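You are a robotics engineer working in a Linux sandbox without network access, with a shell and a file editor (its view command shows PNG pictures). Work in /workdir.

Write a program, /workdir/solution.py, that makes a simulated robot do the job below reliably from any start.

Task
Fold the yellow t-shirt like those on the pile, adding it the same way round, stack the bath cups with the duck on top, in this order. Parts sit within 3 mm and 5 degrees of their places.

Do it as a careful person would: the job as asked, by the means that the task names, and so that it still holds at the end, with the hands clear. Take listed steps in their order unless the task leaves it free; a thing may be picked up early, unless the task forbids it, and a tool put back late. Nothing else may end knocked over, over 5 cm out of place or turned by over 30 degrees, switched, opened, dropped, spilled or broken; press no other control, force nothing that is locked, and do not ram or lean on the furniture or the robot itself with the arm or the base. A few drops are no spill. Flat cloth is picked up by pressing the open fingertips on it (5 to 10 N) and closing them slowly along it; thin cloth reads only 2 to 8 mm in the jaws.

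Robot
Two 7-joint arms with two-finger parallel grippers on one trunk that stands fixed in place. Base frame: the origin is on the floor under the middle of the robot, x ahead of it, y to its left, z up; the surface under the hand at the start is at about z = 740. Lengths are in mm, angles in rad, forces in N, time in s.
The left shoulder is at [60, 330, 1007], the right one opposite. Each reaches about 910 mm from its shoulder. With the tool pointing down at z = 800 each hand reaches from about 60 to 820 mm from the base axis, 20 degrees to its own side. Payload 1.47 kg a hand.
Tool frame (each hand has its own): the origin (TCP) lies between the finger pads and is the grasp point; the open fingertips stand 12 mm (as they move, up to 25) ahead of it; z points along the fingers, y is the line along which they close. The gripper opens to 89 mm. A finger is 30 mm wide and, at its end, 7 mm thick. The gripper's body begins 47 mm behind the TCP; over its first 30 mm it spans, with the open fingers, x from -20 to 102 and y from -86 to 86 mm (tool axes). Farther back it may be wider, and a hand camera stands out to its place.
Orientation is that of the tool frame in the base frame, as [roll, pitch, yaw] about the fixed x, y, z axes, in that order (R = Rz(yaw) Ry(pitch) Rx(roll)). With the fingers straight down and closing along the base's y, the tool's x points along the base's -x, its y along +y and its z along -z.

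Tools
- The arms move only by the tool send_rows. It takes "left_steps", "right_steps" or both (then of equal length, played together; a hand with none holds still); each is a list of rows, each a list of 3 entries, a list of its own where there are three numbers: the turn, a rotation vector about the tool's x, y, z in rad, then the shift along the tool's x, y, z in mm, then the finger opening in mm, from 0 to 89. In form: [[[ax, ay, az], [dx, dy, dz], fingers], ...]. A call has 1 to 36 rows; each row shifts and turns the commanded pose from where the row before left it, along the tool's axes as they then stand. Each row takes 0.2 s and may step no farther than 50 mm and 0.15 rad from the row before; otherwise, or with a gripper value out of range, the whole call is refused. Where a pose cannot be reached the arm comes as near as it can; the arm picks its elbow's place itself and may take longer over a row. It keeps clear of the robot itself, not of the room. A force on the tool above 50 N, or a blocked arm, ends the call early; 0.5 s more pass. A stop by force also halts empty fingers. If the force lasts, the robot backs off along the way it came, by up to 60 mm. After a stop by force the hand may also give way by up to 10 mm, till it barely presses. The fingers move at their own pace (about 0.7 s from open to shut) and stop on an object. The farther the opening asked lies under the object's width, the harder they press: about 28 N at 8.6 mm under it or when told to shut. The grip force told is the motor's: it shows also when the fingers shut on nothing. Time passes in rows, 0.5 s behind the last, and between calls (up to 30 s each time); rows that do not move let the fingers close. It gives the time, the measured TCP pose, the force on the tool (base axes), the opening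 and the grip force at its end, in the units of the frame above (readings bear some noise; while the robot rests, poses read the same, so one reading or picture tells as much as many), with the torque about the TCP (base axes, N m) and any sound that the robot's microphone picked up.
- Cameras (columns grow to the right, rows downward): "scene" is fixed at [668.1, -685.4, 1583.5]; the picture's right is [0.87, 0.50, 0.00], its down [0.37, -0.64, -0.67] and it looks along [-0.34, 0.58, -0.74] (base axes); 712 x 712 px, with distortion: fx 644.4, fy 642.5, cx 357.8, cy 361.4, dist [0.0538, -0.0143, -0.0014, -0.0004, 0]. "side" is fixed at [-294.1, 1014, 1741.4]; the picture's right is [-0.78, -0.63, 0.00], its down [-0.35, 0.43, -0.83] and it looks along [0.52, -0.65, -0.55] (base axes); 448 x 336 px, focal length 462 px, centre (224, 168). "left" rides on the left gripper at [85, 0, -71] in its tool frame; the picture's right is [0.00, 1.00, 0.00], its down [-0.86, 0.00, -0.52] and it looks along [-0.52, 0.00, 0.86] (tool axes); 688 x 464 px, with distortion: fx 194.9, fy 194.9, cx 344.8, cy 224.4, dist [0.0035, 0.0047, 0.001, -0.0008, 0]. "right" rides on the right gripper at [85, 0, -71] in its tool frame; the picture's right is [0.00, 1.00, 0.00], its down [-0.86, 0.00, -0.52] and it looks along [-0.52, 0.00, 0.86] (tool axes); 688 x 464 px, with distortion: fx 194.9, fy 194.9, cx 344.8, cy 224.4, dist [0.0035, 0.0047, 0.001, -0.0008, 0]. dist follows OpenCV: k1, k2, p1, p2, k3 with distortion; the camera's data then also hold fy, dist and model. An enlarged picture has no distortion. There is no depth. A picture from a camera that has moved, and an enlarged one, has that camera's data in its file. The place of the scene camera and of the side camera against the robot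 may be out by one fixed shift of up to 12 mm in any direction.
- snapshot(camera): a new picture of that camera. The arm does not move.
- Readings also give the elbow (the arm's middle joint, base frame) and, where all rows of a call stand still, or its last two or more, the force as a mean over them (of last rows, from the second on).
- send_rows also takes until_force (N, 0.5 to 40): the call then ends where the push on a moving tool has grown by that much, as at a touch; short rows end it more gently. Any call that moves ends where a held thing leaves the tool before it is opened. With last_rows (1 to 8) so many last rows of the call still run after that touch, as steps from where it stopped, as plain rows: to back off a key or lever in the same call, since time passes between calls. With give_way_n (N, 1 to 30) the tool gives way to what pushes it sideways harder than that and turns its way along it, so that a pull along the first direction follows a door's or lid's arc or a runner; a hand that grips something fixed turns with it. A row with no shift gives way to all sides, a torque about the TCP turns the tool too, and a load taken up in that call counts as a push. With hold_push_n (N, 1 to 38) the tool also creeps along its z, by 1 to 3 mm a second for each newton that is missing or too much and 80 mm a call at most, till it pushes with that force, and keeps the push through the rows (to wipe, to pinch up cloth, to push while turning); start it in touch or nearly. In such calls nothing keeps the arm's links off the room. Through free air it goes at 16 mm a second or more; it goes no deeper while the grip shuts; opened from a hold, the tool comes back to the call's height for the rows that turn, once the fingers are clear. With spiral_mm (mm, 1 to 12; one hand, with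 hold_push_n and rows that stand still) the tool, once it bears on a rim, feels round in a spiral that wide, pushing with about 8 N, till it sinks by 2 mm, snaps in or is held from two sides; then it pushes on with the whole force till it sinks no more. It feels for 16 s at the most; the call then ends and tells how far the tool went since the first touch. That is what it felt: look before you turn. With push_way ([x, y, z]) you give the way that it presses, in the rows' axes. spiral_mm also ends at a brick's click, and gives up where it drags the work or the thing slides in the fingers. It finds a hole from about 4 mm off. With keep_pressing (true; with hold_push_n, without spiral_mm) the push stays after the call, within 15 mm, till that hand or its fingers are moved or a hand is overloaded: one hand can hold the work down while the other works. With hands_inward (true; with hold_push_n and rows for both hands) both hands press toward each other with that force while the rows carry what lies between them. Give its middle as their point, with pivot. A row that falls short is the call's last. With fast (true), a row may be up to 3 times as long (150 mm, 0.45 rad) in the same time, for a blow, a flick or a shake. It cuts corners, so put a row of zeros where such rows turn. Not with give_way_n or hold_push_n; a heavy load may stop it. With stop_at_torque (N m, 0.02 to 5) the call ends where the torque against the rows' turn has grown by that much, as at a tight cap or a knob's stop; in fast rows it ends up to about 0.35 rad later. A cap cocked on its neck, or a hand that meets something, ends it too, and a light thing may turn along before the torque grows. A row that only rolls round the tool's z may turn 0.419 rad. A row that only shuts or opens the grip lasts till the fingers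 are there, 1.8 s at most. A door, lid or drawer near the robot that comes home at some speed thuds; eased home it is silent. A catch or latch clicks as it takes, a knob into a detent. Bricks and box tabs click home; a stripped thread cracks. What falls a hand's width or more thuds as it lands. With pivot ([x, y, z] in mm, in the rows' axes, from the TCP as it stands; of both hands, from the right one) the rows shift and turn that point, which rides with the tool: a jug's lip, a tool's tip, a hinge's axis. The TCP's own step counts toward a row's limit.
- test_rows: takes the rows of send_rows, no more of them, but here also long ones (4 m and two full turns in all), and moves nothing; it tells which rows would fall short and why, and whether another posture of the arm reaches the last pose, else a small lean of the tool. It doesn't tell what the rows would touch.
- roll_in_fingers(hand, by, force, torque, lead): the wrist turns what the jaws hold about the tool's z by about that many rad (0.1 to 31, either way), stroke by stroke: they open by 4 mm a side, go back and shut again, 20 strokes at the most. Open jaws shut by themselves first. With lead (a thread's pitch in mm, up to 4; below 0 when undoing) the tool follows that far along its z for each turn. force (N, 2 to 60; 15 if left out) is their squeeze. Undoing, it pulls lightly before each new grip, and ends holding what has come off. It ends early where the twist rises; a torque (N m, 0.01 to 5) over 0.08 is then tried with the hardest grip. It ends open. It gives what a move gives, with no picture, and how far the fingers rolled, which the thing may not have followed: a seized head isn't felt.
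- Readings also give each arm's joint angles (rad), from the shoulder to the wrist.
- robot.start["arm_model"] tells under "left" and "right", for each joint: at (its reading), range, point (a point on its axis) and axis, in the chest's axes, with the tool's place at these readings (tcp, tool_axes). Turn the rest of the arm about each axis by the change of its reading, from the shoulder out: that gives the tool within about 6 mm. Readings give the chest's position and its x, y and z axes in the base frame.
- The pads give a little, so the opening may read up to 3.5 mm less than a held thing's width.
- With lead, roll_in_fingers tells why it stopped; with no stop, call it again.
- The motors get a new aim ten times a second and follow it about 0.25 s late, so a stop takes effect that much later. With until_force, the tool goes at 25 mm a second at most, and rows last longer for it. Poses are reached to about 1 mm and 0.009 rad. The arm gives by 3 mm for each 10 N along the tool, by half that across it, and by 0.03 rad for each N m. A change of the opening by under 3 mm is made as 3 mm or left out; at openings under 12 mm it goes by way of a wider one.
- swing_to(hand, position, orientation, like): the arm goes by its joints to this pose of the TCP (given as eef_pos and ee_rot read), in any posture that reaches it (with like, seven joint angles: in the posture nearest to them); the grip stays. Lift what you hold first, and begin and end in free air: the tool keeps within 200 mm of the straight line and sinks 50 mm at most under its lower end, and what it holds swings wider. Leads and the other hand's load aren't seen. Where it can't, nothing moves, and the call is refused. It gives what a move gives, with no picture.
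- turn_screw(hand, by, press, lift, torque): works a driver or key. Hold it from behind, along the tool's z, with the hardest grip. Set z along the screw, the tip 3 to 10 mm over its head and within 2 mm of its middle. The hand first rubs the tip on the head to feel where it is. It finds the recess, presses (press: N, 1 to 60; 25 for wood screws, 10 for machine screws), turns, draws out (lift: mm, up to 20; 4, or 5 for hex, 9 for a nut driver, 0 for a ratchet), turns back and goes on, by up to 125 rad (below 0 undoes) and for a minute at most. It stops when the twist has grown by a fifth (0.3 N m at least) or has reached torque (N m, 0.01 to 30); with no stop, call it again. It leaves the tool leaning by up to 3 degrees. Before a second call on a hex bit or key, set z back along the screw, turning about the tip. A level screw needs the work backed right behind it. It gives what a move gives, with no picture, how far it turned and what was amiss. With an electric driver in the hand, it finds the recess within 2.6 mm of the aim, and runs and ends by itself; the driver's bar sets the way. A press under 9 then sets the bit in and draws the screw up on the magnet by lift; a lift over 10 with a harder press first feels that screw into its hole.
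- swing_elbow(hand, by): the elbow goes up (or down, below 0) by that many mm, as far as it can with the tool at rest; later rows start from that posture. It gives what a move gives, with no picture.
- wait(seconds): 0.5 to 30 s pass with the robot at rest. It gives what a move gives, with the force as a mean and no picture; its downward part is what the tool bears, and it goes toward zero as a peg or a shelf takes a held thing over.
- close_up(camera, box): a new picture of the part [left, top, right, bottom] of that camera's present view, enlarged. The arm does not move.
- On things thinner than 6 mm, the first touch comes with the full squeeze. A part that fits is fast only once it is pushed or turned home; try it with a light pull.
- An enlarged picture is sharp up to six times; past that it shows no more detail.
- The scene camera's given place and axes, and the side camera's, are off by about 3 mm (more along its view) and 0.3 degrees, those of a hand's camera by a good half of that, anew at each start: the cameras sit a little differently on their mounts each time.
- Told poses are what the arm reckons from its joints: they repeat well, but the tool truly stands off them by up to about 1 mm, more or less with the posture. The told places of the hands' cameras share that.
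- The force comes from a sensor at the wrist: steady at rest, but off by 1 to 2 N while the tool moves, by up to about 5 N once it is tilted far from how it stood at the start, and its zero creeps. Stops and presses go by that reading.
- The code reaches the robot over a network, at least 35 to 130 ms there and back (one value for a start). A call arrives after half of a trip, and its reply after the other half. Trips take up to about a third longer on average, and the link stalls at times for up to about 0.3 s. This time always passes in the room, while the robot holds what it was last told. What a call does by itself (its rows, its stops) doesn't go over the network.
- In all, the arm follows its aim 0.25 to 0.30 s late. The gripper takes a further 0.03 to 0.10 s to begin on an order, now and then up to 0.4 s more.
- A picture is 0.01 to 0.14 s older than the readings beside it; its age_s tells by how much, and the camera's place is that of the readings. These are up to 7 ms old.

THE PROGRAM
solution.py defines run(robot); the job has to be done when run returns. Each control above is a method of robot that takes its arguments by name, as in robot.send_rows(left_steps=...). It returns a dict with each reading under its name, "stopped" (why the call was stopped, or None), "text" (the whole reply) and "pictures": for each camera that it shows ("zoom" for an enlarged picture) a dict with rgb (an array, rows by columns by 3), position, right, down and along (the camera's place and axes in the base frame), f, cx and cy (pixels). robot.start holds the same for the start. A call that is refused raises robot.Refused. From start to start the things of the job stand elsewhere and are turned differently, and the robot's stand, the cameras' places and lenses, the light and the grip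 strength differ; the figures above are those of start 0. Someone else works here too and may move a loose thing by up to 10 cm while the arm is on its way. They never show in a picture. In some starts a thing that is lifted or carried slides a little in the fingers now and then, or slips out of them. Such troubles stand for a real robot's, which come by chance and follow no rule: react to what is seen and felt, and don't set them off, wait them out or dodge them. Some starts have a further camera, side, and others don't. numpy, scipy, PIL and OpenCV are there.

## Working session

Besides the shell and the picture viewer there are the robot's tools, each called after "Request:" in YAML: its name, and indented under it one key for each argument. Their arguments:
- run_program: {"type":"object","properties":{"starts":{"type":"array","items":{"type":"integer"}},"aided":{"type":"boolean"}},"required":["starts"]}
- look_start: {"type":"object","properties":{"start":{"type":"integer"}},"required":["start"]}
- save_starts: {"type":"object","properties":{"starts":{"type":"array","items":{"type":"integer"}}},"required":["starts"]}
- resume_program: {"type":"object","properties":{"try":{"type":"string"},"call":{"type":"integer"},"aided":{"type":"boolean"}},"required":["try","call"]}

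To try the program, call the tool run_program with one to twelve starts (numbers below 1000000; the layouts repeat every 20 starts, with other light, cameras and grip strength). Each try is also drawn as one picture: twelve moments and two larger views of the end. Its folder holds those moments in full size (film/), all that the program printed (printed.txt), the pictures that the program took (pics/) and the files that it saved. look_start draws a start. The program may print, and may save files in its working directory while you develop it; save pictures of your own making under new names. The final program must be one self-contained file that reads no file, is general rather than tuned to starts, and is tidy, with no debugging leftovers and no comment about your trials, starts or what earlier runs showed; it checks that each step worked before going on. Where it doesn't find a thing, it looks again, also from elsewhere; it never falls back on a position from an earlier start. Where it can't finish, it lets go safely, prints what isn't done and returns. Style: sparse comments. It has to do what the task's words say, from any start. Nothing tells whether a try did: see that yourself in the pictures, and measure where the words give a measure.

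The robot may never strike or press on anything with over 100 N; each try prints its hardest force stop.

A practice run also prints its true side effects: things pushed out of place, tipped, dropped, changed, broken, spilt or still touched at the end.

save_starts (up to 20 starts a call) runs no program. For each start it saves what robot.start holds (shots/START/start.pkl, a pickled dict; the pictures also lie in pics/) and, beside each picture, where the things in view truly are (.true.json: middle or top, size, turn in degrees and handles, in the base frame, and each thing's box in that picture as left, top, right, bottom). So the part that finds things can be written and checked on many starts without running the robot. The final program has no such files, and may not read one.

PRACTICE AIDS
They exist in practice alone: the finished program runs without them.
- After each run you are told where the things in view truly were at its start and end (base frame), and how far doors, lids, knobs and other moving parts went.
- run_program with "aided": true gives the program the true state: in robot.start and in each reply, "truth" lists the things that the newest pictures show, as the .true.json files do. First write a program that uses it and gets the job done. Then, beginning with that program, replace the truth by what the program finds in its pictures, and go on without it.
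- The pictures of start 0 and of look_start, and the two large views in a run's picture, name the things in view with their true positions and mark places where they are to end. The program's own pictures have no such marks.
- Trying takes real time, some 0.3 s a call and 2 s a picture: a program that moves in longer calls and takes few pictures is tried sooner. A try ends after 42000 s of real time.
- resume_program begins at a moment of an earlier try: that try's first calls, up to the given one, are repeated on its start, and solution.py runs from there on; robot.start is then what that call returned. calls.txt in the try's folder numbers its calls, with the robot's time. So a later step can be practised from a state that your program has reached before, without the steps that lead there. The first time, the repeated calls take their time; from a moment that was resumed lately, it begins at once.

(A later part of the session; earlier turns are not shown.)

```bash
cd /workdir && sed -n 1,520p solution.py
```

```text
"""Folds the yellow t-shirt on to the pile, then stacks the bath cups with the duck on top."""
import math
from contextlib import suppress

import cv2
import numpy as np
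from scipy import ndimage
from scipy.spatial.transform import Rotation

HANDS = ("left", "right")
TABLE = 740.0
TIP = 25.0
SHOULDER = {"left": np.array([60.0, 330.0]), "right": np.array([60.0, -330.0])}
UP = np.array([0.0, 0.0, 1.0])


class Trouble(Exception):
    """A step did not work."""


class Spoilt(Trouble):
    """The shirt does not lie as the next fold needs it."""


def unit(v):
    v = np.asarray(v, float)
    return v / max(np.linalg.norm(v), 1e-9)


def at(xy, z):
    return np.array([xy[0], xy[1], z], float)


def heading(a):
    return np.array([math.cos(a), math.sin(a)])


def bearing(v):
    return math.atan2(v[1], v[0])


def wrap(a, period=2 * math.pi):
    return (a + period / 2) % period - period / 2


def turn(v):
    return Rotation.from_rotvec(v).as_matrix()


def rotvec(R):
    return Rotation.from_matrix(R).as_rotvec()


def frame(yaw, lean):
    """Fingers down and turned by yaw, then leaning toward the vector lean by its length."""
    return turn([lean[1], -lean[0], 0]) @ turn(UP * yaw) @ np.diag([-1.0, 1.0, -1.0])


def pose(point, yaw, lean=(0, 0), gap=None):
    """Fingertip point, yaw, lean and opening as one vector; nan keeps the present value."""
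    return np.array([*point, yaw, *lean, gap], float)


class View:
    """A picture with its camera."""

    def __init__(self, pic):
        self.rgb = np.asarray(pic["rgb"])
        self.origin = np.array(pic["position"], float)
        self.axes = np.array([unit(pic[k]) for k in ("right", "down", "along")])
        self.K = np.array([[pic["f"], 0, pic["cx"]], [0, pic.get("fy", pic["f"]), pic["cy"]], [0, 0, 1.0]])
        self.dist = np.array(pic.get("dist", np.zeros(5)), float)

    def pixels(self, points):
        c = (np.asarray(points, float) - self.origin) @ self.axes.T
        z = np.maximum(c[..., 2], 1e-3)
        x, y = np.clip(c[..., 0] / z, -3, 3), np.clip(c[..., 1] / z, -3, 3)
        k1, k2, p1, p2, k3 = self.dist
        r2 = x * x + y * y
        g = 1 + r2 * (k1 + r2 * (k2 + r2 * k3))
        u = x * g + 2 * p1 * x * y + p2 * (r2 + 2 * x * x)
        v = y * g + p1 * (r2 + 2 * y * y) + 2 * p2 * x * y
        return np.stack([self.K[0, 0] * u + self.K[0, 2], self.K[1, 1] * v + self.K[1, 2]], -1)

    def sample(self, points, image=None):
        uv = self.pixels(points).astype(np.float32)
        return cv2.remap(self.rgb if image is None else image, uv[..., 0], uv[..., 1], cv2.INTER_LINEAR)


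KEEP = np.nan


def to(point=(KEEP,) * 3, yaw=KEEP, lean=(KEEP, KEEP), gap=KEEP):
    return pose(point, yaw, lean, gap)


def higher(s, by):
    return s + np.r_[0, 0, by, np.zeros(4)]


def outward(hand, xy):
    return bearing(np.asarray(xy[:2]) - SHOULDER[hand])


def comfortable(hand, xy):
    """The yaw at the middle of the wrist's range."""
    return outward(hand, xy) + math.pi


def easy_yaw(hand, xy, yaw, period=math.pi):
    middle = comfortable(hand, xy)
    return middle + wrap(yaw - middle, period)


def limited(hand, xy, yaw, most):
    """The yaw, kept that near to the middle of the wrist's range."""
    middle = comfortable(hand, xy)
    return middle + np.clip(yaw - middle, -most, most)


def within_reach(hand, s, way=None):
    """The pose, leaning outward just as far as the arm needs to get there."""
    s = s.copy()
    shoulder = at(SHOULDER[hand], 1007)
    for _ in range(130):
        axis = frame(s[3], s[4:6])[:, 2]
        d = s[:3] - 272 * axis - shoulder
        along = d @ axis
        if math.hypot(along, np.linalg.norm(d - along * axis) - 76) < 637:
            break
        s[4:6] += 0.01 * (heading(outward(hand, s)) if way is None else way)
    return s


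class Arms:
    """Keeps the latest readings and turns poses into rows."""

    def __init__(self, robot):
        self.robot = robot
        self.state = dict(robot.start)
        self.mounts = {h: self.mount(h) for h in HANDS}
        self.jaws = {h: 0.0 if self.state[h + "_grasp_force"] > 5 else min(89.0, self.opening(h)) for h in HANDS}

    def note(self, reply):
        self.state.update(reply)
        return reply

    def rot(self, hand):
        return Rotation.from_euler("xyz", self.state[hand + "_ee_rot"]).as_matrix()

    def tip(self, hand):
        return np.array(self.state[hand + "_eef_pos"], float) + TIP * self.rot(hand)[:, 2]

    def opening(self, hand):
        return float(self.state[hand + "_opening"])

    def pose(self, hand):
        R = self.rot(hand)
        lean = unit(R[:2, 2]) * math.acos(np.clip(-R[2, 2], -1, 1))
        yaw = bearing(-(turn([-lean[1], lean[0], 0]) @ R)[:, 0])
        wrist = self.state[hand + "_joint angles"][6] * (1 if hand == "left" else -1)
        near = outward(hand, self.tip(hand)) + math.pi + wrist
        return pose(self.tip(hand), near + wrap(yaw - near), lean, self.jaws[hand])

    def rows(self, hand, track):
        p, R = np.array(self.state[hand + "_eef_pos"], float), self.rot(hand)
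        rows = []
        for s in track:
            S = frame(s[3], s[4:6])
            q = s[:3] - TIP * S[:, 2]
            rows.append([rotvec(R.T @ S).tolist(), (R.T @ (q - p)).tolist(), float(np.clip(s[6], 0, 89))])
            p, R = q, S
        return rows

    def move(self, *legs, speed=45.0, spin=0.14, **options):
        """Each leg maps hands to poses, and may give its own speed (mm a row) or least number of rows."""
        hands = [h for h in HANDS if any(h in leg for leg in legs)]
        now = {h: self.pose(h) for h in hands}
        tracks = {h: [] for h in hands}
        for leg in legs:
            goal = {h: within_reach(h, np.where(np.isnan(leg[h]), now[h], leg[h])) if h in leg else now[h] for h in hands}
            step = {h: goal[h] - now[h] for h in hands}
            count = leg.get("rows", 1)
            for d in step.values():
                angle = math.hypot(d[3], np.linalg.norm(d[4:6])) + 0.3 * min(abs(d[3]), np.linalg.norm(d[4:6]))
                far = np.linalg.norm(d[:3]) + TIP * np.linalg.norm(d[4:6])
                count = max(count, math.ceil(far / leg.get("speed", speed)), math.ceil(angle / spin))
            for h in hands:
                tracks[h] += [now[h] + step[h] * (i + 1) / count for i in range(count)]
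                now[h] = tracks[h][-1]
        rows = {h + "_steps": self.rows(h, tracks[h]) for h in hands}
        self.jaws.update({h: now[h][6] for h in hands})
        for i in range(0, len(tracks[hands[0]]), 36):
            reply = self.note(self.robot.send_rows(**{k: r[i:i + 36] for k, r in rows.items()}, **options))
            self.arrived = all(np.linalg.norm(self.tip(h) - tracks[h][i:i + 36][-1][:3]) < 8 for h in hands)
            if reply["stopped"] or not self.arrived:
                break
        return reply

    def raised(self, z):
        """A leg that lifts both hands to at least that height, and parts them if they are close."""
        span = (self.tip("left") - self.tip("right"))[:2]
        away = unit(span) * max(0, 190 - np.linalg.norm(span)) / 2
        return {h: to(at(self.tip(h)[:2] + s * away, max(self.tip(h)[2], z))) for h, s in zip(HANDS, (1, -1))}

    def go(self, hand, *poses, **options):
        return self.move(*({hand: p} for p in poses), **options)

    def grip(self, gap, *hands, rows=1, **options):
        self.jaws.update({h: gap for h in hands})
        steps = {h + "_steps": [[[0, 0, 0], [0, 0, 0], gap]] * rows for h in hands}
        return self.note(self.robot.send_rows(**steps, **options))

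    def swing(self, hand, point, yaw, joints):
        """Goes by the joints to a place with the fingers down, if there is a way."""
        with suppress(self.robot.Refused):
            self.note(self.robot.swing_to(hand=hand, position=(point + TIP * UP).tolist(), orientation=[math.pi, 0, yaw], like=list(joints)))

    def mount(self, hand):
        view = View(self.state["pictures"].get(hand) or self.robot.snapshot(camera=hand)["pictures"][hand])
        R = self.rot(hand)
        return view, (view.origin - self.tip(hand)) @ R, view.axes @ R

    def look(self, hand, points=None):
        """A picture from a hand's camera, enlarged to the given points."""
        if points is None:
            return View(self.note(self.robot.snapshot(camera=hand))["pictures"][hand])
        view, origin, axes = self.mounts[hand]
        view.origin, view.axes = self.tip(hand) + self.rot(hand) @ origin, axes @ self.rot(hand).T
        px = np.clip(view.pixels(points), 0, np.array(view.rgb.shape[1::-1]) - 1)
        box = [int(v) for v in (*px.min(0), *px.max(0))]
        if min(box[2] - box[0], box[3] - box[1]) < 24:
            return self.look(hand)
        return View(self.note(self.robot.close_up(camera=hand, box=box))["pictures"]["zoom"])


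def square(middle, half, z):
    return np.array([at(np.add(middle, np.multiply(half, (i, j))), z) for i in (-1, 1) for j in (-1, 1)])


class Plan:
    """A picture spread on a level, with x along the columns and y along the rows."""

    def __init__(self, view, low, high, z, step):
        self.low, self.step = np.array(low, float), step
        xs, ys = np.arange(low[0], high[0], step), np.arange(low[1], high[1], step)
        self.grid = np.stack(np.broadcast_arrays(xs[None], ys[:, None], z), -1)
        rgb = cv2.GaussianBlur(view.sample(self.grid).astype(np.float32), (0, 0), 0.6)
        self.r, self.g, self.b = np.moveaxis(rgb, -1, 0)

    def yellow(self):
        warm, blue = (self.g > 0.68 * self.r) & (self.g < 1.05 * self.r) & (self.g > 25), self.b / (self.g + 1e-3)
        sure = warm & (blue < 0.54)
        return warm & (blue < 1.32 * np.median(blue[sure])) if sure.any() else sure

    def pink(self):
        return (self.r * self.b > 1.03 * self.g ** 2) & (self.r > 1.2 * self.g) & (self.r < 1.8 * self.g)

    def blue(self):
        return (self.b > 1.15 * self.r) & (self.b > 40)

    def points(self, mask):
        return self.grid[mask][:, :2]

    def outline(self, mask):
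        lines, _ = cv2.findContours(mask.astype(np.uint8), cv2.RETR_EXTERNAL, cv2.CHAIN_APPROX_NONE)
        return self.low + self.step * max(lines, key=len)[:, 0].astype(float)

    def patch(self, colour):
        core = largest(ndimage.binary_opening(colour, iterations=2))
        return ndimage.binary_dilation(core, iterations=4, mask=colour)

    def hull(self, mask):
        filled = np.zeros(mask.shape, np.uint8)
        if mask.any():
            cv2.fillConvexPoly(filled, cv2.convexHull(cv2.findNonZero(mask.astype(np.uint8))), 1)
        return filled > 0


def largest(mask):
    labels, count = ndimage.label(mask)
    if not count:
        return mask
    return labels == 1 + np.argmax(np.bincount(labels.ravel())[1:])


def across(outline, v, half):
    """The u of an outline's points that lie near v."""
    near = outline[abs(outline[:, 1] - v) < half, 0]
    if not len(near):
        raise Spoilt("the shirt's outline is not as expected")
    return near


class Frame:
    """Garment axes: u across, v from the collar to the hem."""

    def __init__(self, origin, v):
        self.origin, self.v = np.array(origin, float), unit(v)
        self.u = np.array([self.v[1], -self.v[0]])

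    def __call__(self, u, v):
        return self.origin + np.multiply.outer(u, self.u) + np.multiply.outer(v, self.v)

    def local(self, points):
        return (np.asarray(points)[..., :2] - self.origin) @ np.array([self.u, self.v]).T


HALF = np.array([(0, 15), (39, 0), (50, 14), (106, 40), (204, 98), (161, 161), (126, 146), (120, 341)], float)
PATTERN = np.vstack([HALF, HALF[:0:-1] * (-1, 1)])
CORNERS = {"hem": (HALF[7], unit((1, 1))), "sleeve": (HALF[4], unit((1, -0.15)))}
CENTRE = 180.0
FOLDED = np.array([163.0, 178.0])
PILE_TOP = TABLE + 60


def beyond(polygon, normal, offset):
    """The part of a polygon that lies past a line."""
    d = polygon @ normal - offset
    out = []
    for i in range(len(d)):
        if (d[i - 1] > 0) != (d[i] > 0):
            out.append(polygon[i] + (polygon[i - 1] - polygon[i]) * d[i] / (d[i] - d[i - 1]))
        if d[i] > 0:
            out.append(polygon[i])
    return np.array(out).reshape(-1, 2)


def mirrored(points, normal, offset):
    return points - 2 * np.multiply.outer(points @ normal - offset, normal)


class Lie:
    """The pattern placed on the table and folded once: centre, turn, and the fold's bearing and distance."""

    def __init__(self, p):
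        self.p = np.array(p, float)
        self.frame = Frame(self.p[:2] - CENTRE * heading(p[2]), heading(p[2]))
        self.normal = heading(p[3])
        self.offset = self.p[:2] @ self.normal + p[4]
        self.flat = p[4] > 500

    def parts(self):
        whole = self.frame(*PATTERN.T)
        flap = mirrored(beyond(whole, self.normal, self.offset), self.normal, self.offset)
        return beyond(whole, -self.normal, -self.offset), flap


class Cloth:
    """The yellow shirt as seen from above."""

    def __init__(self, view, z=TABLE + 6, region=((270, -742), (800, -90))):
        plan = self.plan = Plan(view, *region, z, 2.0)
        cloth, blue, blueness = plan.patch(plan.yellow()), plan.blue(), plan.b * plan.g / (plan.r + 1) ** 2
        mat = np.median(blueness[blue]) if blue.any() else 1.7
        self.motif = ndimage.binary_opening(blue & (blueness > 1.25 * mat)) & plan.hull(cloth)
        self.mask = ndimage.binary_fill_holes(largest(cloth | ndimage.binary_dilation(self.motif, iterations=2)))
        self.motif &= self.mask
        self.area = self.mask.sum() * 4.0
        if self.area < 4000:
            raise Trouble("the yellow shirt is not in view")
        self.edge = self.plan.outline(self.mask)
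        self.middle = self.plan.points(self.mask).mean(0)
        self.shows_print = self.motif.sum() * 4.0 > 300

    def fullness(self, points, radius=30):
        """How much of a disc round each point is cloth."""
        k = int(radius / self.plan.step)
        disc = cv2.getStructuringElement(cv2.MORPH_ELLIPSE, (2 * k + 1,) * 2).astype(np.float32)
        share = cv2.filter2D(self.mask.astype(np.float32), -1, disc / disc.sum(), borderType=cv2.BORDER_CONSTANT)
        at_px = np.rint((np.atleast_2d(points) - self.plan.low) / self.plan.step).astype(int)
        return share[at_px[:, 1], at_px[:, 0]]

    def inward(self, point, radius=35):
        inside = self.plan.points(self.mask)
        return unit(inside[np.linalg.norm(inside - point, axis=1) < radius].mean(0) - point)

    def extreme(self, way, near=None, radius=40):
        edge = self.edge if near is None else self.edge[np.linalg.norm(self.edge - near, axis=1) < radius]
        if not len(edge):
            return None
        reach = edge @ way
        rim = edge[reach > reach.max() - 2.5]
        return rim[np.argmin(np.linalg.norm(rim - np.median(rim, 0), axis=1))]

    def collar(self, F):
        """Where the top of the dark seam round the collar lies, in the axes of a folded shirt."""
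        green = np.log(self.plan.g + 4)
        dark = (cv2.GaussianBlur(green, (0, 0), 2.5) - green) * ndimage.binary_erosion(self.mask, iterations=4)
        t = np.linspace(-1.2, 1.2, 40)
        tries = np.array([(u, v) for u in range(-45, 46, 2) for v in range(-110, -50, 2)], float)
        seams = (F(tries[:, :1] + 55 * np.sin(t), tries[:, 1:] + 49 * np.cos(t)) - self.plan.low) / self.plan.step
        return tries[np.argmax(ndimage.map_coordinates(np.clip(dark, -0.1, 0.1), seams.T[::-1], order=1).mean(0))]

    def match(self, lie):
        drawn = np.zeros(self.mask.shape, np.uint8)
        for part in lie.parts():
            if len(part) > 2:
                cv2.fillPoly(drawn, [np.rint((part - self.plan.low) / self.plan.step * 8).astype(np.int32)], 1, shift=3)
        common = np.count_nonzero(drawn & self.mask)
        return common / (np.count_nonzero(drawn) + self.area / 4 - common)

    def polish(self, p, free):
        p, best = np.array(p, float), self.match(Lie(p))
        moves = np.diag([1, 1, 0.006, 0.006, 1])[:free]
        if free == 5:
            moves = np.vstack([moves, [*heading(p[3]), 0, 0, -1]])
        for size in (12, 6, 3, 1.5):
            for _ in range(8):
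                before = best
                for move in np.vstack([moves, -moves]) * size:
                    score = self.match(Lie(p + move))
                    if score > best:
                        p, best = p + move, score
                if best == before:
                    break
        return best, Lie(p)

    def flat_fit(self):
        tries = [[*self.middle, a, 0, 999] for a in np.arange(0, 2 * math.pi, 0.15)]
        return self.polish(max(tries, key=lambda p: self.match(Lie(p))), 3)

    def folded_fit(self):
        """Tries each long straight edge as the fold."""
        hull = cv2.approxPolyDP(cv2.convexHull(self.edge.astype(np.float32)), 6, True)[:, 0].astype(float)
        sides = sorted(zip(hull, np.roll(hull, 1, 0)), key=lambda s: -np.linalg.norm(s[0] - s[1]))[:5]
        step, half = 8.0, 30
        inside, tries = self.plan.points(self.mask), []
        for a, b in sides:
            normal = unit([b[1] - a[1], a[0] - b[0]])
            normal *= np.sign(normal @ (a - self.middle))
            both = np.vstack([inside, mirrored(inside, normal, a @ normal)])
            low = both.min(0) - 15 * step
            cells = np.rint((both - low) / step).astype(int)
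            field = np.zeros(np.maximum(cells.max(0)[::-1] + 16, 2 * half + 2), np.float32)
            field[cells[:, 1], cells[:, 0]] = 1
            for angle in np.arange(0, 2 * math.pi, 0.1):
                stamp = np.zeros((2 * half + 1,) * 2, np.float32)
                shape = Lie([0, 0, angle, 0, 999]).frame(*PATTERN.T)
                cv2.fillPoly(stamp, [np.rint((shape / step + half) * 8).astype(np.int32)], 1, shift=3)
                centre = low + step * (np.array(cv2.minMaxLoc(cv2.matchTemplate(field, stamp, cv2.TM_CCORR))[3]) + half)
                if (a - centre) @ normal < 0:
                    centre, angle = mirrored(centre, normal, a @ normal), bearing(mirrored(heading(angle), normal, 0))
                tries.append([*centre, angle, bearing(normal), (a - centre) @ normal])
        chosen = []
        for p in sorted(tries, key=lambda p: -self.match(Lie(p))):
            if len(chosen) < 6 and all(abs(wrap(p[2] - q[2])) + abs(wrap(p[3] - q[3])) > 0.35 for q in chosen):
                chosen.append(p)
        return max((self.polish(p, 5) for p in chosen), key=lambda fit: fit[0])

    def fit(self):
        """How well and how the pattern lies; None for a shirt that is bunched up."""
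        if self.area < 52000:
            return 0, None
        flat, folded = self.flat_fit(), self.folded_fit()
        if self.area > 70000 and flat[0] > 0.8:
            return flat
        return folded if folded[0] > 0.87 else (0, None)

    def corner(self, lie, name, side):
        """Where to pinch that corner and how far it is from the pattern's; None if it does not lie free."""
        uv, way = (a * (side, 1) for a in CORNERS[name])
        guess, axes = lie.frame(*uv), np.array([lie.frame.u, lie.frame.v])
        past = guess @ lie.normal - lie.offset
        if past > 30:
            guess, axes = mirrored(guess, lie.normal, lie.offset), mirrored(axes, lie.normal, 0)
        other = lie.parts()[0 if past > 0 else 1].astype(np.float32)
        if abs(past) > 35 and len(other) > 2 and cv2.pointPolygonTest(other, tuple(guess - 12 * way @ axes), False) > 0:
            return None
        found = self.extreme(way @ axes, guess, 70 if lie.flat else 45)
        if found is None or self.fullness(found)[0] > (0.5 if lie.flat else 0.43):
            return None
        return found - 15 * way @ axes, np.linalg.norm(found - guess)


class Box:
    """The tightest rectangle round an outline, with its v axis near a given bearing."""

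    def __init__(self, edge, rough, trim):
        def spans(a):
            return np.percentile(Frame((0, 0), heading(a)).local(edge), (trim, 100 - trim), axis=0)

        self.angle = min(rough + np.arange(-0.5, 0.5, 0.01), key=lambda a: np.ptp(spans(a), axis=0).prod())
        self.middle = Frame((0, 0), heading(self.angle))(*spans(self.angle).mean(0))
        self.size = np.ptp(spans(self.angle), axis=0)
        self.frame = Frame(self.middle, heading(self.angle))

    def bulge(self, edge):
        """How far either side of the outline stands out from the line between its ends."""
        edge = self.frame.local(edge)
        cuts = [across(edge, v, 3) for v in np.arange(edge[:, 1].min() + 36, edge[:, 1].max() - 14, 4)]
        sides = np.array([(-u.min(), u.max()) for u in cuts])
        return (sides - np.linspace(sides[:2].mean(0), sides[-2:].mean(0), len(sides))).max()


class Pile(Box):
    """The top shirt of the pile, with v from its collar to its fold."""

    def __init__(self, view):
        plan = Plan(view, (290, -420), (860, 160), PILE_TOP, 1.5)
        mask = plan.hull(plan.patch(plan.pink()))
        motif = largest(plan.blue() & ndimage.binary_erosion(mask, iterations=3))
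        if not 0.7 < mask.sum() * 2.25 / FOLDED.prod() < 1.1 or motif.sum() < 100:
            raise Trouble("the pile is not in view")
        super().__init__(plan.outline(mask), bearing(plan.points(motif).mean(0) - plan.points(mask).mean(0)), 3)
        self.motif = self.frame.local(plan.points(motif).mean(0))

    def gap(self, points):
        """How far points lie outside the pile."""
        return np.linalg.norm(np.maximum(abs(self.frame.local(points)) - FOLDED / 2 - 6, 0), axis=-1)

    def solid(self, margin=12):
        """Points round the pile as it is with one more shirt on it."""
        rim = np.array([(u, v) for u in np.linspace(-1, 1, 9) for v in np.linspace(-1, 1, 9) if max(abs(u), abs(v)) == 1])
        return np.vstack([np.c_[self.frame(*(rim * (FOLDED / 2 + margin - less)).T), np.full(len(rim), z)]
                          for less, z in ((0, TABLE + 10), (0, TABLE + 45), (2, PILE_TOP + 15), (12, PILE_TOP + 35))])


class Toy:
    def __init__(self, name, hue, radius, height=33.0, spread=20, least=0.3):
```

```bash
cd /workdir && sed -n 521,1020p solution.py
```

```text
        self.name, self.radius, self.height = name, radius, height
        self.hue, self.spread, self.least = math.radians(hue), math.radians(spread), least


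CUPS = [Toy("red cup", -11, 32, least=0.5), Toy("orange cup", -55, 29, spread=15, least=0.62), Toy("green cup", -128, 26),
        Toy("teal cup", 187, 23), Toy("blue cup", 126, 20), Toy("purple cup", 48, 17)]
DUCK = Toy("duck", -83, 16.5, 41.0, 12, 0.75)
TOYS = CUPS + [DUCK]
DUCK_PARTS = [((0, 0, 9.75), (21.5, 16.5, 12)), ((8, 0, 29.5), (10.25,) * 3), ((-18.75, 0, 20.75), (6.5, 5.25, 4))]
PITCH = 30.0
MIDDLE = 16.5
WOOD = np.array([0.21, -0.33])


def chroma(view):
    log = np.log(cv2.GaussianBlur(view.rgb.astype(np.float32), (0, 0), 1.0) + 4)
    return log[..., ::2] - log[..., 1:2]


def coloured(view, toy, cast):
    c = chroma(view) - cast
    return (abs(wrap(np.arctan2(c[..., 1], c[..., 0]) - toy.hue)) < toy.spread) & (np.linalg.norm(c, axis=-1) > toy.least)


def silhouette(view, *solids):
    drawn = np.zeros(view.rgb.shape[:2], np.uint8)
    for points in solids:
        cv2.fillConvexPoly(drawn, cv2.convexHull(np.rint(view.pixels(points) * 16).astype(np.int32)), 1, shift=4)
    return drawn > 0


def best_of(scored):
    return max(scored, key=lambda pair: pair[0])


def climb(score, p, moves, sizes):
    """Steps along the moves for as long as the score rises."""
    p = np.array(p, float)
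    best = score(p)
    for size in sizes:
        for _ in range(10):
            before = best
            for move in np.vstack([moves, -moves]) * size:
                value = score(p + move)
                if value > best:
                    p, best = p + move, value
            if best == before:
                break
    return best, p


def circle(radius, z, count=72):
    a = np.linspace(0, 2 * math.pi, count, endpoint=False)
    return np.c_[radius * np.cos(a), radius * np.sin(a), np.full(count, z)]


def fit_cup(view, cup, foot, span=7.0, hinge=None):
    """The middle of a cup's rim from its edges, its tilt about the hinge, and how well it fits."""
    r, eye = cup.radius, view.origin - foot
    rings = [circle(r, 0), circle(r, 29.6), circle(r - 5.4, 30), circle(r - 6.6, 33)]
    rings[0] = rings[0][rings[0] @ eye > r * (r + 12)]
    rings[2:] = [ring[ring @ (eye * (1, 1, 0)) > r * (r - 55)] for ring in rings[2:]]
    points = np.vstack(rings)
    normals = points * (1, 1, 0) / np.linalg.norm(points[:, :2], axis=1, keepdims=True)
    ray = unit(eye - PITCH * UP)
    side = unit(np.cross(ray, view.axes[1]))
    moves = np.c_[np.array([side, np.cross(ray, side), 3 * ray]), np.zeros(3)]
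    tone, scale = np.sqrt(view.rgb.astype(np.float32)), view.K[0, 0] / np.linalg.norm(eye)

    def scorer(width):
        image = cv2.GaussianBlur(tone, (0, 0), max(0.9, 0.7 * width * scale))
        pairs = np.array([points + width * normals, points - width * normals]) - 20 * UP

        def score(p):
            tilted = pairs if hinge is None else pairs @ turn(hinge * p[3]).T
            outer, inner = view.sample(tilted + 20 * UP + p[:3], image)
            return np.sqrt(np.linalg.norm(outer - inner, axis=-1) + 0.05).mean()
        return score

    coarse, fine, steps = scorer(0.6), scorer(0.25), np.arange(-span, span + 0.1, 0.8)
    grid = [np.r_[foot, 0] + (i, j, k) @ moves for i in (steps if hinge is None else (-1.6, 0, 1.6)) for j in steps
            for k in ((0,) if hinge is None else (-2, -1, 0, 1, 2, 3))]
    if hinge is not None:
        moves = np.vstack([moves, [0, 0, 0, 0.04]])
    starts = sorted(grid, key=coarse)[-6:]
    best, p = best_of(climb(fine, climb(coarse, s, moves, (0.6, 0.3))[1], moves, (0.3, 0.15, 0.06)) for s in starts)
    beside = np.mean([fine(p + 2.5 * m) for m in (*moves[:2], *-moves[:2])])
    middle = p[:3] + 20 * UP
    return middle - 20 * (UP if hinge is None else turn(hinge * p[3]) @ UP), p[3], best / beside


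def attitude(angle, roll):
    return turn(UP * angle) @ turn([roll, 0, 0])


def cup_edges(cup, eye):
    """The edges that show from the eye and the ways across them, about the cup's middle in its own axes."""
    r, out = cup.radius, circle(1, 0, 40)
    facing = out @ eye > r
    rings = [(r, -MIDDLE, facing | (eye[2] < -MIDDLE)), (r - 2, -MIDDLE, np.full(40, eye[2] < -MIDDLE)),
             (r, 13.5, facing | (eye[2] > 13.5)), (r - 6.5, MIDDLE, (facing & (eye[2] > 0)) | (eye[2] > MIDDLE))]
    flanks = np.repeat(out[facing != np.roll(facing, 1)], 6, 0)
    heights = np.resize(np.linspace(-13, 11, 6), (len(flanks), 1))
    points = np.vstack([radius * out[seen] + z * UP for radius, z, seen in rings] + [r * flanks + heights * UP])
    normals = np.cross(np.vstack([np.cross(out[seen], UP) for _, _, seen in rings] + [0 * flanks + UP]), eye - points)
    return points, normals / np.linalg.norm(normals, axis=1, keepdims=True)


def fit_fallen_cup(view, cup, foot):
    """The middle, heading and roll of a cup that may lie any way, and how well they fit."""
    tone, scale = np.sqrt(view.rgb.astype(np.float32)), view.K[0, 0] / np.linalg.norm(view.origin - foot)
    images = {width: cv2.GaussianBlur(tone, (0, 0), max(0.9, 0.7 * width * scale)) for width in (1.5, 0.7, 0.3)}

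    def score(p, width):
        R = attitude(*p[3:])
        points, normals = cup_edges(cup, (view.origin - p[:3]) @ R)
        outer, inner = view.sample(np.array([points + width * normals, points - width * normals]) @ R.T + p[:3], images[width])
        return np.sqrt(np.linalg.norm(outer - inner, axis=-1) + 0.05).mean()

    ways = [(0, 0), (0, math.pi)] + [(a, roll) for a in np.arange(0, 6.2, math.pi / 8) for roll in (math.pi / 2, 2.4)]
    steps, moves, fits = np.arange(-12, 13, 3), np.diag([1, 1, 1, 0.04, 0.04]), []
    for angle, roll in ways:
        z = MIDDLE * abs(math.cos(roll)) + cup.radius * math.sin(roll)
        p = max((np.r_[foot + (i, j, z), angle, roll] for i in steps for j in steps), key=lambda p: score(p, 1.5))
        p = climb(lambda p: score(p, 0.7), p, moves, (2, 1))[1]
        fits.append(climb(lambda p: score(p, 0.3), p, moves, (0.5, 0.25)))
    best, p = best_of(fits)
    return p[:3], p[3], p[4], best / np.mean([score(p + 3 * m, 0.3) for m in (*moves[:2], *-moves[:2])])


def duck_solids(foot, angle, roll):
    ball = np.vstack([circle(math.cos(a), math.sin(a), 20) for a in np.linspace(-1.3, 1.3, 9)])
    parts = [(middle + ball * radii - 12 * UP) @ attitude(angle, roll).T for middle, radii in DUCK_PARTS]
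    return [foot + part - (np.vstack(parts)[:, 2].min() + 1.8) * UP for part in parts]


def fit_duck(view, cast, foot, held=False):
    """The place under the duck's middle, its heading, its roll if it lies on a side, and how well they fit."""
    seen = coloured(view, DUCK, cast) & silhouette(view, circle(45, 0) + foot, circle(45, 45) + foot)
    clear = seen | (view.rgb.max(-1) > 0.4 * np.median(view.rgb[seen][:, 0] if seen.any() else 0))
    moves = np.diag([1, 1, 1, 0.04, 0])[[0, 1, 2, 3] if held else [0, 1, 3]]

    def score(p):
        drawn = silhouette(view, *duck_solids(p[:3], *p[3:])) & clear
        return np.count_nonzero(drawn & seen) / max(np.count_nonzero(drawn | seen), 1)

    def fit(roll):
        rough = best_of(climb(score, [*foot, a, roll], moves, (6, 3)) for a in np.arange(0, 6.2, math.pi / 4))[1]
        return climb(score, rough, moves, (2, 1, 0.4, 0.2))

    best, p = best_of(fit(roll) for roll in ((0,) if held else (0, 2, -2)))
    return p[:3], p[3], p[4], best


MAT = np.array([525.0, -435.0])
REST = {"left": (360, -60, 950), "right": (570, -435, 1080)}
ASIDE = (380, 210, 980)
SIDE_FOLD = 74.0
SIDE_HOLD = 243.0
RIGHT_POSTURE = [-1.24, 0.76, 1.7, 1.39, -0.78, 1.79, 0.3]
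LAID = math.radians(105)
SHIRT_SECONDS = 2700


class Hands:
    """Ways to look at cloth, pinch it and carry it."""

    def __init__(self, arms):
        self.arms = arms
        self.pile = None
        self.postures = {"right": RIGHT_POSTURE}

    def withdraw(self):
        A = self.arms
        A.move(A.raised(880), {"left": to(REST["left"], comfortable("left", REST["left"]), (0, 0), 40),
                    "right": to(REST["right"], math.pi, (0, 0), 89)})
        for hand in HANDS:
            joints = A.state[hand + "_joint angles"]
            drift = np.subtract(joints, self.postures.setdefault(hand, joints))
            if abs(drift[[0, 2]]).max() > 0.6 or abs(drift[1]) > 0.3:
                self.take_posture(hand)

    def take_posture(self, hand):
        """Swings an arm to its place of rest, with its elbow away from the other arm."""
        yaw = 0 if hand == "right" else outward(hand, REST[hand])
        self.arms.swing(hand, REST[hand], yaw, self.postures[hand])

    def survey(self):
        self.withdraw()
        with suppress(Trouble):
            return Cloth(self.arms.look("right", square(MAT, (240, 300), TABLE)))
        self.arms.go("right", to((440, -520, 1130)))
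        return Cloth(self.arms.look("right"))

    def inspect(self, xy, half, z):
        """A picture from straight above a place."""
        self.arms.go("right", to(at(np.add(xy, (-60, 0)), z + 250), math.pi, (0, 0), 89))
        return self.arms.look("right", square(xy, half, z))

    def over_pile(self):
        A = self.arms
        A.move(A.raised(920))
        A.go("left", to(ASIDE, comfortable("left", ASIDE), (0, 0)))
        return self.inspect(self.pile.middle, 190, PILE_TOP)

    def find_pile(self):
        if self.pile is None:
            self.take_posture("right")
        self.withdraw()
        for place in (None, (600, -150), (520, -40)):
            try:
                if place:
                    self.arms.move({"left": to(ASIDE), "right": to(at(place, 1120))})
                self.pile = Pile(self.arms.look("right"))
                self.pile = Pile(self.over_pile())
                return self.arms.go("right", to(REST["right"]))
            except Trouble:
                continue
        raise Trouble("the pile was not found")

    def free_y(self, x0, x1, margin):
        """How far to the left a hand may go between two x, clear of the pile."""
        y = -215.0
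        while self.pile.gap(np.array([(x, y) for x in np.linspace(x0, x1, 12)])).min() < margin:
            y -= 5
        return y

    def left_reaches(self, xy):
        return np.linalg.norm(xy - SHOULDER["left"]) < 835 and self.pile.gap(xy) > 40 and xy[0] > 305

    def both_reach(self, left, right):
        span = left - right
        apart = np.linalg.norm(span) > 170 and abs(wrap(bearing(span) - 2.25)) < 2.1
        return apart and self.left_reaches(left) and right[0] > 304 and self.pile.gap(right) > 40

    def aim(self, hand, xy, yaw, gap=30):
        """The pose in which that hand pinches at xy, as near to that yaw as its reach allows."""
        for most in (2.4 if hand == "right" else 1.4, 0.8, 0.6, 0.4, 0.2):
            s = to(at(xy, TABLE + 20), limited(hand, xy, yaw, most), (0, 0), gap)
            if not within_reach(hand, s)[4:6].any():
                break
            s = within_reach(hand, s, -heading(s[3]))
            if most < 1 and np.linalg.norm(s[4:6]) < 0.6:
                break
        shift = heading(s[3]) * min(9, 30 * np.linalg.norm(s[4:6]))
        return higher(within_reach(hand, s - np.r_[shift, np.zeros(5)], -heading(s[3])), -20)

    def pinch(self, aims, force=4.5):
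        A = self.arms
        A.move(*({h: higher(p, by) for h, p in aims.items()} for by in (115, 30)))
        if not A.arrived:
            raise Trouble("a hand does not get to the cloth")
        for hand, p in aims.items():
            for _ in range(2):
                A.go(hand, higher(p, -8), until_force=force)
                if A.tip(hand)[2] < p[2] + 14:
                    break
        A.grip(0, *aims)
        self.check_hold(*aims)

    def check_hold(self, *hands):
        if any(self.arms.opening(h) < 0.9 for h in hands):
            raise Trouble("the cloth is not in the fingers")

    def carry(self, *legs, **options):
        A = self.arms
        reply = A.move(*legs, **options)
        self.check_hold(*(h for h in HANDS if h in legs[0]))
        if "until_force" not in options and (reply["stopped"] or not A.arrived):
            raise Trouble("the cloth could not be carried: %s" % (reply["stopped"] or "out of reach"))

    def let_go(self):
        """Lowers whatever is still held to the mat and opens both hands."""
        A = self.arms
        held = [h for h in HANDS if A.jaws[h] < 1 and A.opening(h) > 0.9]
        if len(held) == 2 and min(A.tip(h)[2] for h in held) > 830:
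            A.grip(30, "left")
            held = ["right"]
        if len(held) == 1 and A.tip(held[0])[2] > 830:
            hand, other = held[0], HANDS[held == ["left"]]
            xy, z = (500, -480) if hand == "right" else (450, -330), max(A.tip(hand)[2], 1000)
            A.grip(30, other)
            A.go(other, to(REST["left"] if other == "left" else (560, -640, 1080), lean=(0, 0)))
            A.go(hand, to(at(A.tip(hand), z)), to(at(xy, z), lean=(0, 0)), to(at(xy, 800)))
        if any(A.jaws[h] < 24 for h in HANDS):
            A.grip(30, *HANDS)


class Spreader(Hands):
    """Works a bunched shirt open, from corner to corner, till it lies flat and face down."""

    def __init__(self, arms):
        super().__init__(arms)
        self.random = np.random.default_rng(1)
        self.twist = {}

    def drape(self, xy, way, height=0):
        """Hangs the shirt from one place and draws it out along the mat."""
        aim = self.aim("right", xy, easy_yaw("right", xy, bearing(way) - math.pi / 2), 38)
        self.pinch({"right": higher(aim, height)})
        start = np.array([440, min(-255, self.free_y(400, 480, 75))])
        self.carry({"right": to(at(self.arms.tip("right"), 900 + 3 * height))}, {"right": to(at(start + (20, -60), 1190), math.pi, (0, 0))},
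                   {"right": to(at(start, 1165))}, {"right": to(at(start + (55, -425), 765))})

    def far_end(self):
        A = self.arms
        out = heading(outward("left", (400, -230)))
        A.go("left", to((400, -230, 920), comfortable("left", (400, -230)), 0.5 * out, 40))
        cloth = Cloth(A.look("left", square((470, -370), (170, 190), TABLE)), TABLE + 10)
        held = A.tip("right")[:2]
        end = cloth.extreme(unit(cloth.edge[np.argmax(np.linalg.norm(cloth.edge - held, axis=1))] - held))
        return end + 15 * cloth.inward(end), np.linalg.norm(end - held)

    def funnel(self, xy, way, least):
        """Works from any place on the shirt to two far corners, and lays it down between them."""
        A = self.arms
        for _ in range(3):
            self.drape(xy, way)
            xy, length = self.far_end()
            if length > least and self.left_reaches(xy):
                self.pinch({"left": self.aim("left", xy, comfortable("left", xy), 38)})
                return self.lay_out()
            A.grip(30, "right")
            A.move({"left": to(REST["left"], lean=(0, 0)), "right": to(A.tip("right") + 100 * UP)})
            way, least = xy - A.tip("right")[:2], 325
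            if length < 150:
                return None

    def taut(self, left, angle, w, zl, zr):
        """A leg with the hands w apart, each turned along with the line between them."""
        right = left - heading(angle) * math.sqrt(w * w - (zr - zl) ** 2)
        return {"left": to(at(left, zl), limited("left", left, angle + self.twist["left"], 0.45), (0, 0)),
                "right": to(at(right, zr), limited("right", right, angle + self.twist["right"], 2.4), (0, 0))}

    def lay_out(self, by_side=False):
        """Hangs the shirt between the hands, then draws it over the table's edge and down on the mat."""
        A = self.arms
        left, right = A.tip("left")[:2], A.tip("right")[:2]
        angle, apart = 1.95 + wrap(bearing(left - right) - 1.95), np.linalg.norm(left - right)
        self.twist = {h: A.pose(h)[3] - angle for h in HANDS}
        slack = SIDE_HOLD - 8 if by_side else min(310, apart - 8)
        legs = [{h: to(at(A.tip(h), 850)) for h in HANDS}]
        for t in (0.33, 0.67, 1):
            a, width = angle + t * (math.pi / 2 - angle), apart + t * (slack - apart)
            middle = (1 - t) * (left + right) / 2 + t * np.array([395, -240 - slack / 2])
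            legs.append(self.taut(middle + heading(a) * width / 2, a, width, 850 + 300 * t, 850 + 300 * t))
        self.carry(*legs)
        w = SIDE_HOLD
        if not by_side:
            self.carry({"right": to((395, -680, 1150))}, until_force=2.5)
            w = 0.965 * np.linalg.norm(A.tip("left") - A.tip("right"))
        y = self.free_y(480, 585, 58)
        if w > 300:
            start, end, last = np.array([295, y - 55]), np.array([565, y - 10]), 1.72
            path = [(0, 1030, 1030), (0, 965, 965), (0.45, 820, 820), (1, 755, 755)]
        else:
            w = min(w, SIDE_HOLD)
            start, end, last = np.array([275, y - 70]), np.array([580, y]), LAID + 0.335
            path = [(0, 1100, 1170), (0, 965, 1030), (0.35, 880, 935), (0.8, 778, 800), (1, 751, 750)]
        self.carry(*(self.taut(start + t * (end - start), math.pi / 2 + t * (last - math.pi / 2), w, zl, zr) for t, zl, zr in path))
        A.grip(26, *HANDS)

    def hang(self, left, right, by_side):
        """Where the arms would cross, the right hand first takes its corner out of the way."""
        angle = 2.25 + wrap(bearing(left - right) - 2.25)
        if angle > 2.8:
            self.pinch({"right": self.aim("right", right, angle)})
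            radius = min(235, np.linalg.norm(left - right) - 15)
            self.carry(*({"right": to(at(left - radius * heading(a), 815), a)} for a in np.linspace(angle, 2.5, 4)))
            self.pinch({"left": self.aim("left", left, 2.7)})
        else:
            self.pinch({"left": self.aim("left", left, angle + 0.2), "right": self.aim("right", right, angle)})
        self.lay_out(by_side)

    def loose_end(self, cloth, shun):
        """A thin part of the outline, away from the given places."""
        cloth = Cloth(self.inspect(cloth.middle, (200, 240), TABLE), TABLE + 10) if cloth.area < 45000 else cloth
        ends = [cloth.extreme(heading(a)) for a in np.arange(0, 2 * math.pi, 0.2)]
        ends = np.array([p for p in ends if p[0] > 304 and self.pile.gap(p) > 40] or [cloth.extreme(heading(0))])
        worth = np.linalg.norm(ends - cloth.middle, axis=1) / 900 - cloth.fullness(ends)
        worth -= sum(np.linalg.norm(ends - p, axis=1) < 70 for p in shun)
        end = ends[np.argmax(worth + self.random.uniform(0, 0.05, len(ends)))]
        inward = cloth.inward(end)
        return end + 16 * inward, inward

    def by_pattern(self, cloth, lie):
        """The pairs of known corners to hang the shirt from, best first."""
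        hems, sleeves = ({s: cloth.corner(lie, name, s) for s in (1, -1)} for name in CORNERS)
        found = []
        for s in (1, -1):
            if hems[s] and sleeves[s] and 190 < np.linalg.norm(hems[s][0] - sleeves[s][0]) < 290:
                cost = hems[s][1] + sleeves[s][1] / 2 + 20 * s * lie.flat + self.random.uniform(0, 15)
                found.append((cost, hems[s][0], sleeves[s][0], True))
            if sleeves[s] and sleeves[-s]:
                found.append((200 - sleeves[s][0][1] / 10, sleeves[s][0], sleeves[-s][0], False))
        return [f[1:] for f in sorted(found, key=lambda f: f[0]) if self.both_reach(*f[1:3])]

    def by_outline(self, cloth):
        """The two ends of a shirt laid down between the hands, and the tip that trailed."""
        ends = [cloth.extreme(s * heading(1.72)) for s in (1, -1)]
        back = -Frame(ends[1], ends[0] - ends[1]).u
        tip = cloth.extreme(back)
        pair = [p + 15 * cloth.inward(p) for p in (ends[0], tip)]
        return ends, [(*pair, False)] if (tip - ends[0]) @ back > 110 and self.both_reach(*pair) else []

    def is_flat(self, cloth, score, lie, rounds):
        corners = [cloth.corner(lie, name, s) for name in CORNERS for s in (1, -1)]
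        if not (lie.flat and all(corners)) or cloth.shows_print or abs(wrap(lie.p[2] - LAID)) > 0.35:
            return False
        lenience = min(rounds, 4)
        return (score > 0.925 - 0.005 * lenience and cloth.area > 90500 - 900 * lenience and max(c[1] for c in corners) < 20 + 3 * lenience
                and all(self.both_reach(corners[i][0], corners[i + 2][0]) for i in (0, 1)))

    def spread(self):
        """Returns how the shirt lies, once it is flat and face down within reach of both hands."""
        last, failed, missed, relaid, stuck = None, [], [], 0, 0
        while self.arms.state["t"] < SHIRT_SECONDS:
            cloth = self.survey()
            score, lie = cloth.fit()
            if lie and self.is_flat(cloth, score, lie, relaid):
                return lie
            relaid, stuck = (relaid + 1, stuck + 1) if lie and lie.flat else (relaid, 0)
            ends, guessed = self.by_outline(cloth) if last else ([], [])
            pairs = (self.by_pattern(cloth, lie) if lie else []) + (guessed if last == "funnel" or lie else [])
            pairs = [p for p in pairs if sum(np.linalg.norm(np.subtract(p[:2], f[:2])) < 25 for f in failed) < 2]
            try:
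                if pairs and stuck < (5 if cloth.area < 87000 else 8):
                    last = "hang"
                    failed += [] if lie and lie.flat else pairs[:1]
                    self.hang(*pairs[0])
                else:
                    least, last = 325 if last else 368, "funnel"
                    xy, way = self.loose_end(cloth, ends + missed[-3:])
                    missed.append(xy)
                    self.funnel(xy, way, least)
                missed = []
            except Trouble:
                failed += pairs[:1]
                self.let_go()
        raise Trouble("the shirt could not be spread")


class Folder(Spreader):
    """Folds the sides in and the hem up, and turns the shirt over on to the pile."""

    def __init__(self, arms):
        super().__init__(arms)
        self.lie, self.lays, self.half = None, 0, 59

    def take_back(self):
        """Fetches the shirt to the mat if it lies on the pile."""
        for _ in range(4):
            self.withdraw()
            try:
                cloth = self.on_pile()
            except Trouble:
                return
            inside = cloth.plan.points(ndimage.binary_erosion(cloth.mask, iterations=6))
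            inside = inside[(abs(self.pile.frame.local(inside)) < FOLDED / 2 - 25).all(1)]
            if not len(inside):
                return
            with suppress(Trouble):
                self.drape(inside[np.argmax(inside @ (-1, -1))], self.pile.frame.v, PILE_TOP + 12 - TABLE)
            self.let_go()

    def flatten(self):
        if self.lays:
            self.take_back()
        self.find_pile()
        self.lie = self.spread()

    def fold_side(self, side):
        A = self.arms
        cloth = self.survey()
        score, lie = cloth.polish(self.lie.p, 3 if self.lie.flat else 5)
        corners = [cloth.corner(lie, name, side) for name in CORNERS]
        if score < 0.87 or not all(corners) or not self.both_reach(corners[0][0], corners[1][0]):
            raise Spoilt("the shirt is not flat")
        F, places = lie.frame, {h: c[0] for h, c in zip(HANDS, corners)}
        folded = np.clip(across(F.local(cloth.edge), 80, 20).max(), 70, 90)
        self.pinch({h: self.aim(h, xy, lie.p[2], 28) for h, xy in places.items()})
        inward, legs = -side * F.u, [{} for _ in range(6)]
        lines, rise = ((72, 95), 15) if side > 0 else ((80, 59 + folded / 2), 19)
        for (hand, xy), line, least in zip(places.items(), lines, (100, 190)):
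            u = side * F.local(xy)[0]
            r = max(15, (u + max(u, least)) / 2 - line)
            for leg, a in zip(legs, np.linspace(0, math.pi, 7)[1:]):
                z = TABLE + 3 + rise * (1 - math.cos(a)) / 2 + min(0.7 * r + 5, 70) * math.sin(a)
                leg[hand] = to(at(A.tip(hand)[:2] + r * (1 - math.cos(a)) * inward, z), lean=(0, 0))
        self.carry(*legs)
        A.grip(18, *HANDS)
        A.move({h: to(A.tip(h) + at(25 * inward, 6)) for h in HANDS}, speed=20)
        A.move({h: to(A.tip(h) + at(10 * inward, 80)) for h in HANDS})
        self.lie = Lie([*lie.p[:3], bearing(F.u), SIDE_FOLD])

    def pair(self, middle, z, angle, stagger=0, gap=KEEP, wider=0):
        """A leg with the hands side by side across a garment whose v axis has that bearing."""
        u, yaw = heading(angle - math.pi / 2), angle + math.pi / 2
        aside, lean = (self.half + wider) * u + stagger * heading(angle), 0.01 * (59 - self.half)
        return {"left": to(at(middle - aside, z), limited("left", middle, yaw, 2.5), (0.42 + lean) * u, gap),
```

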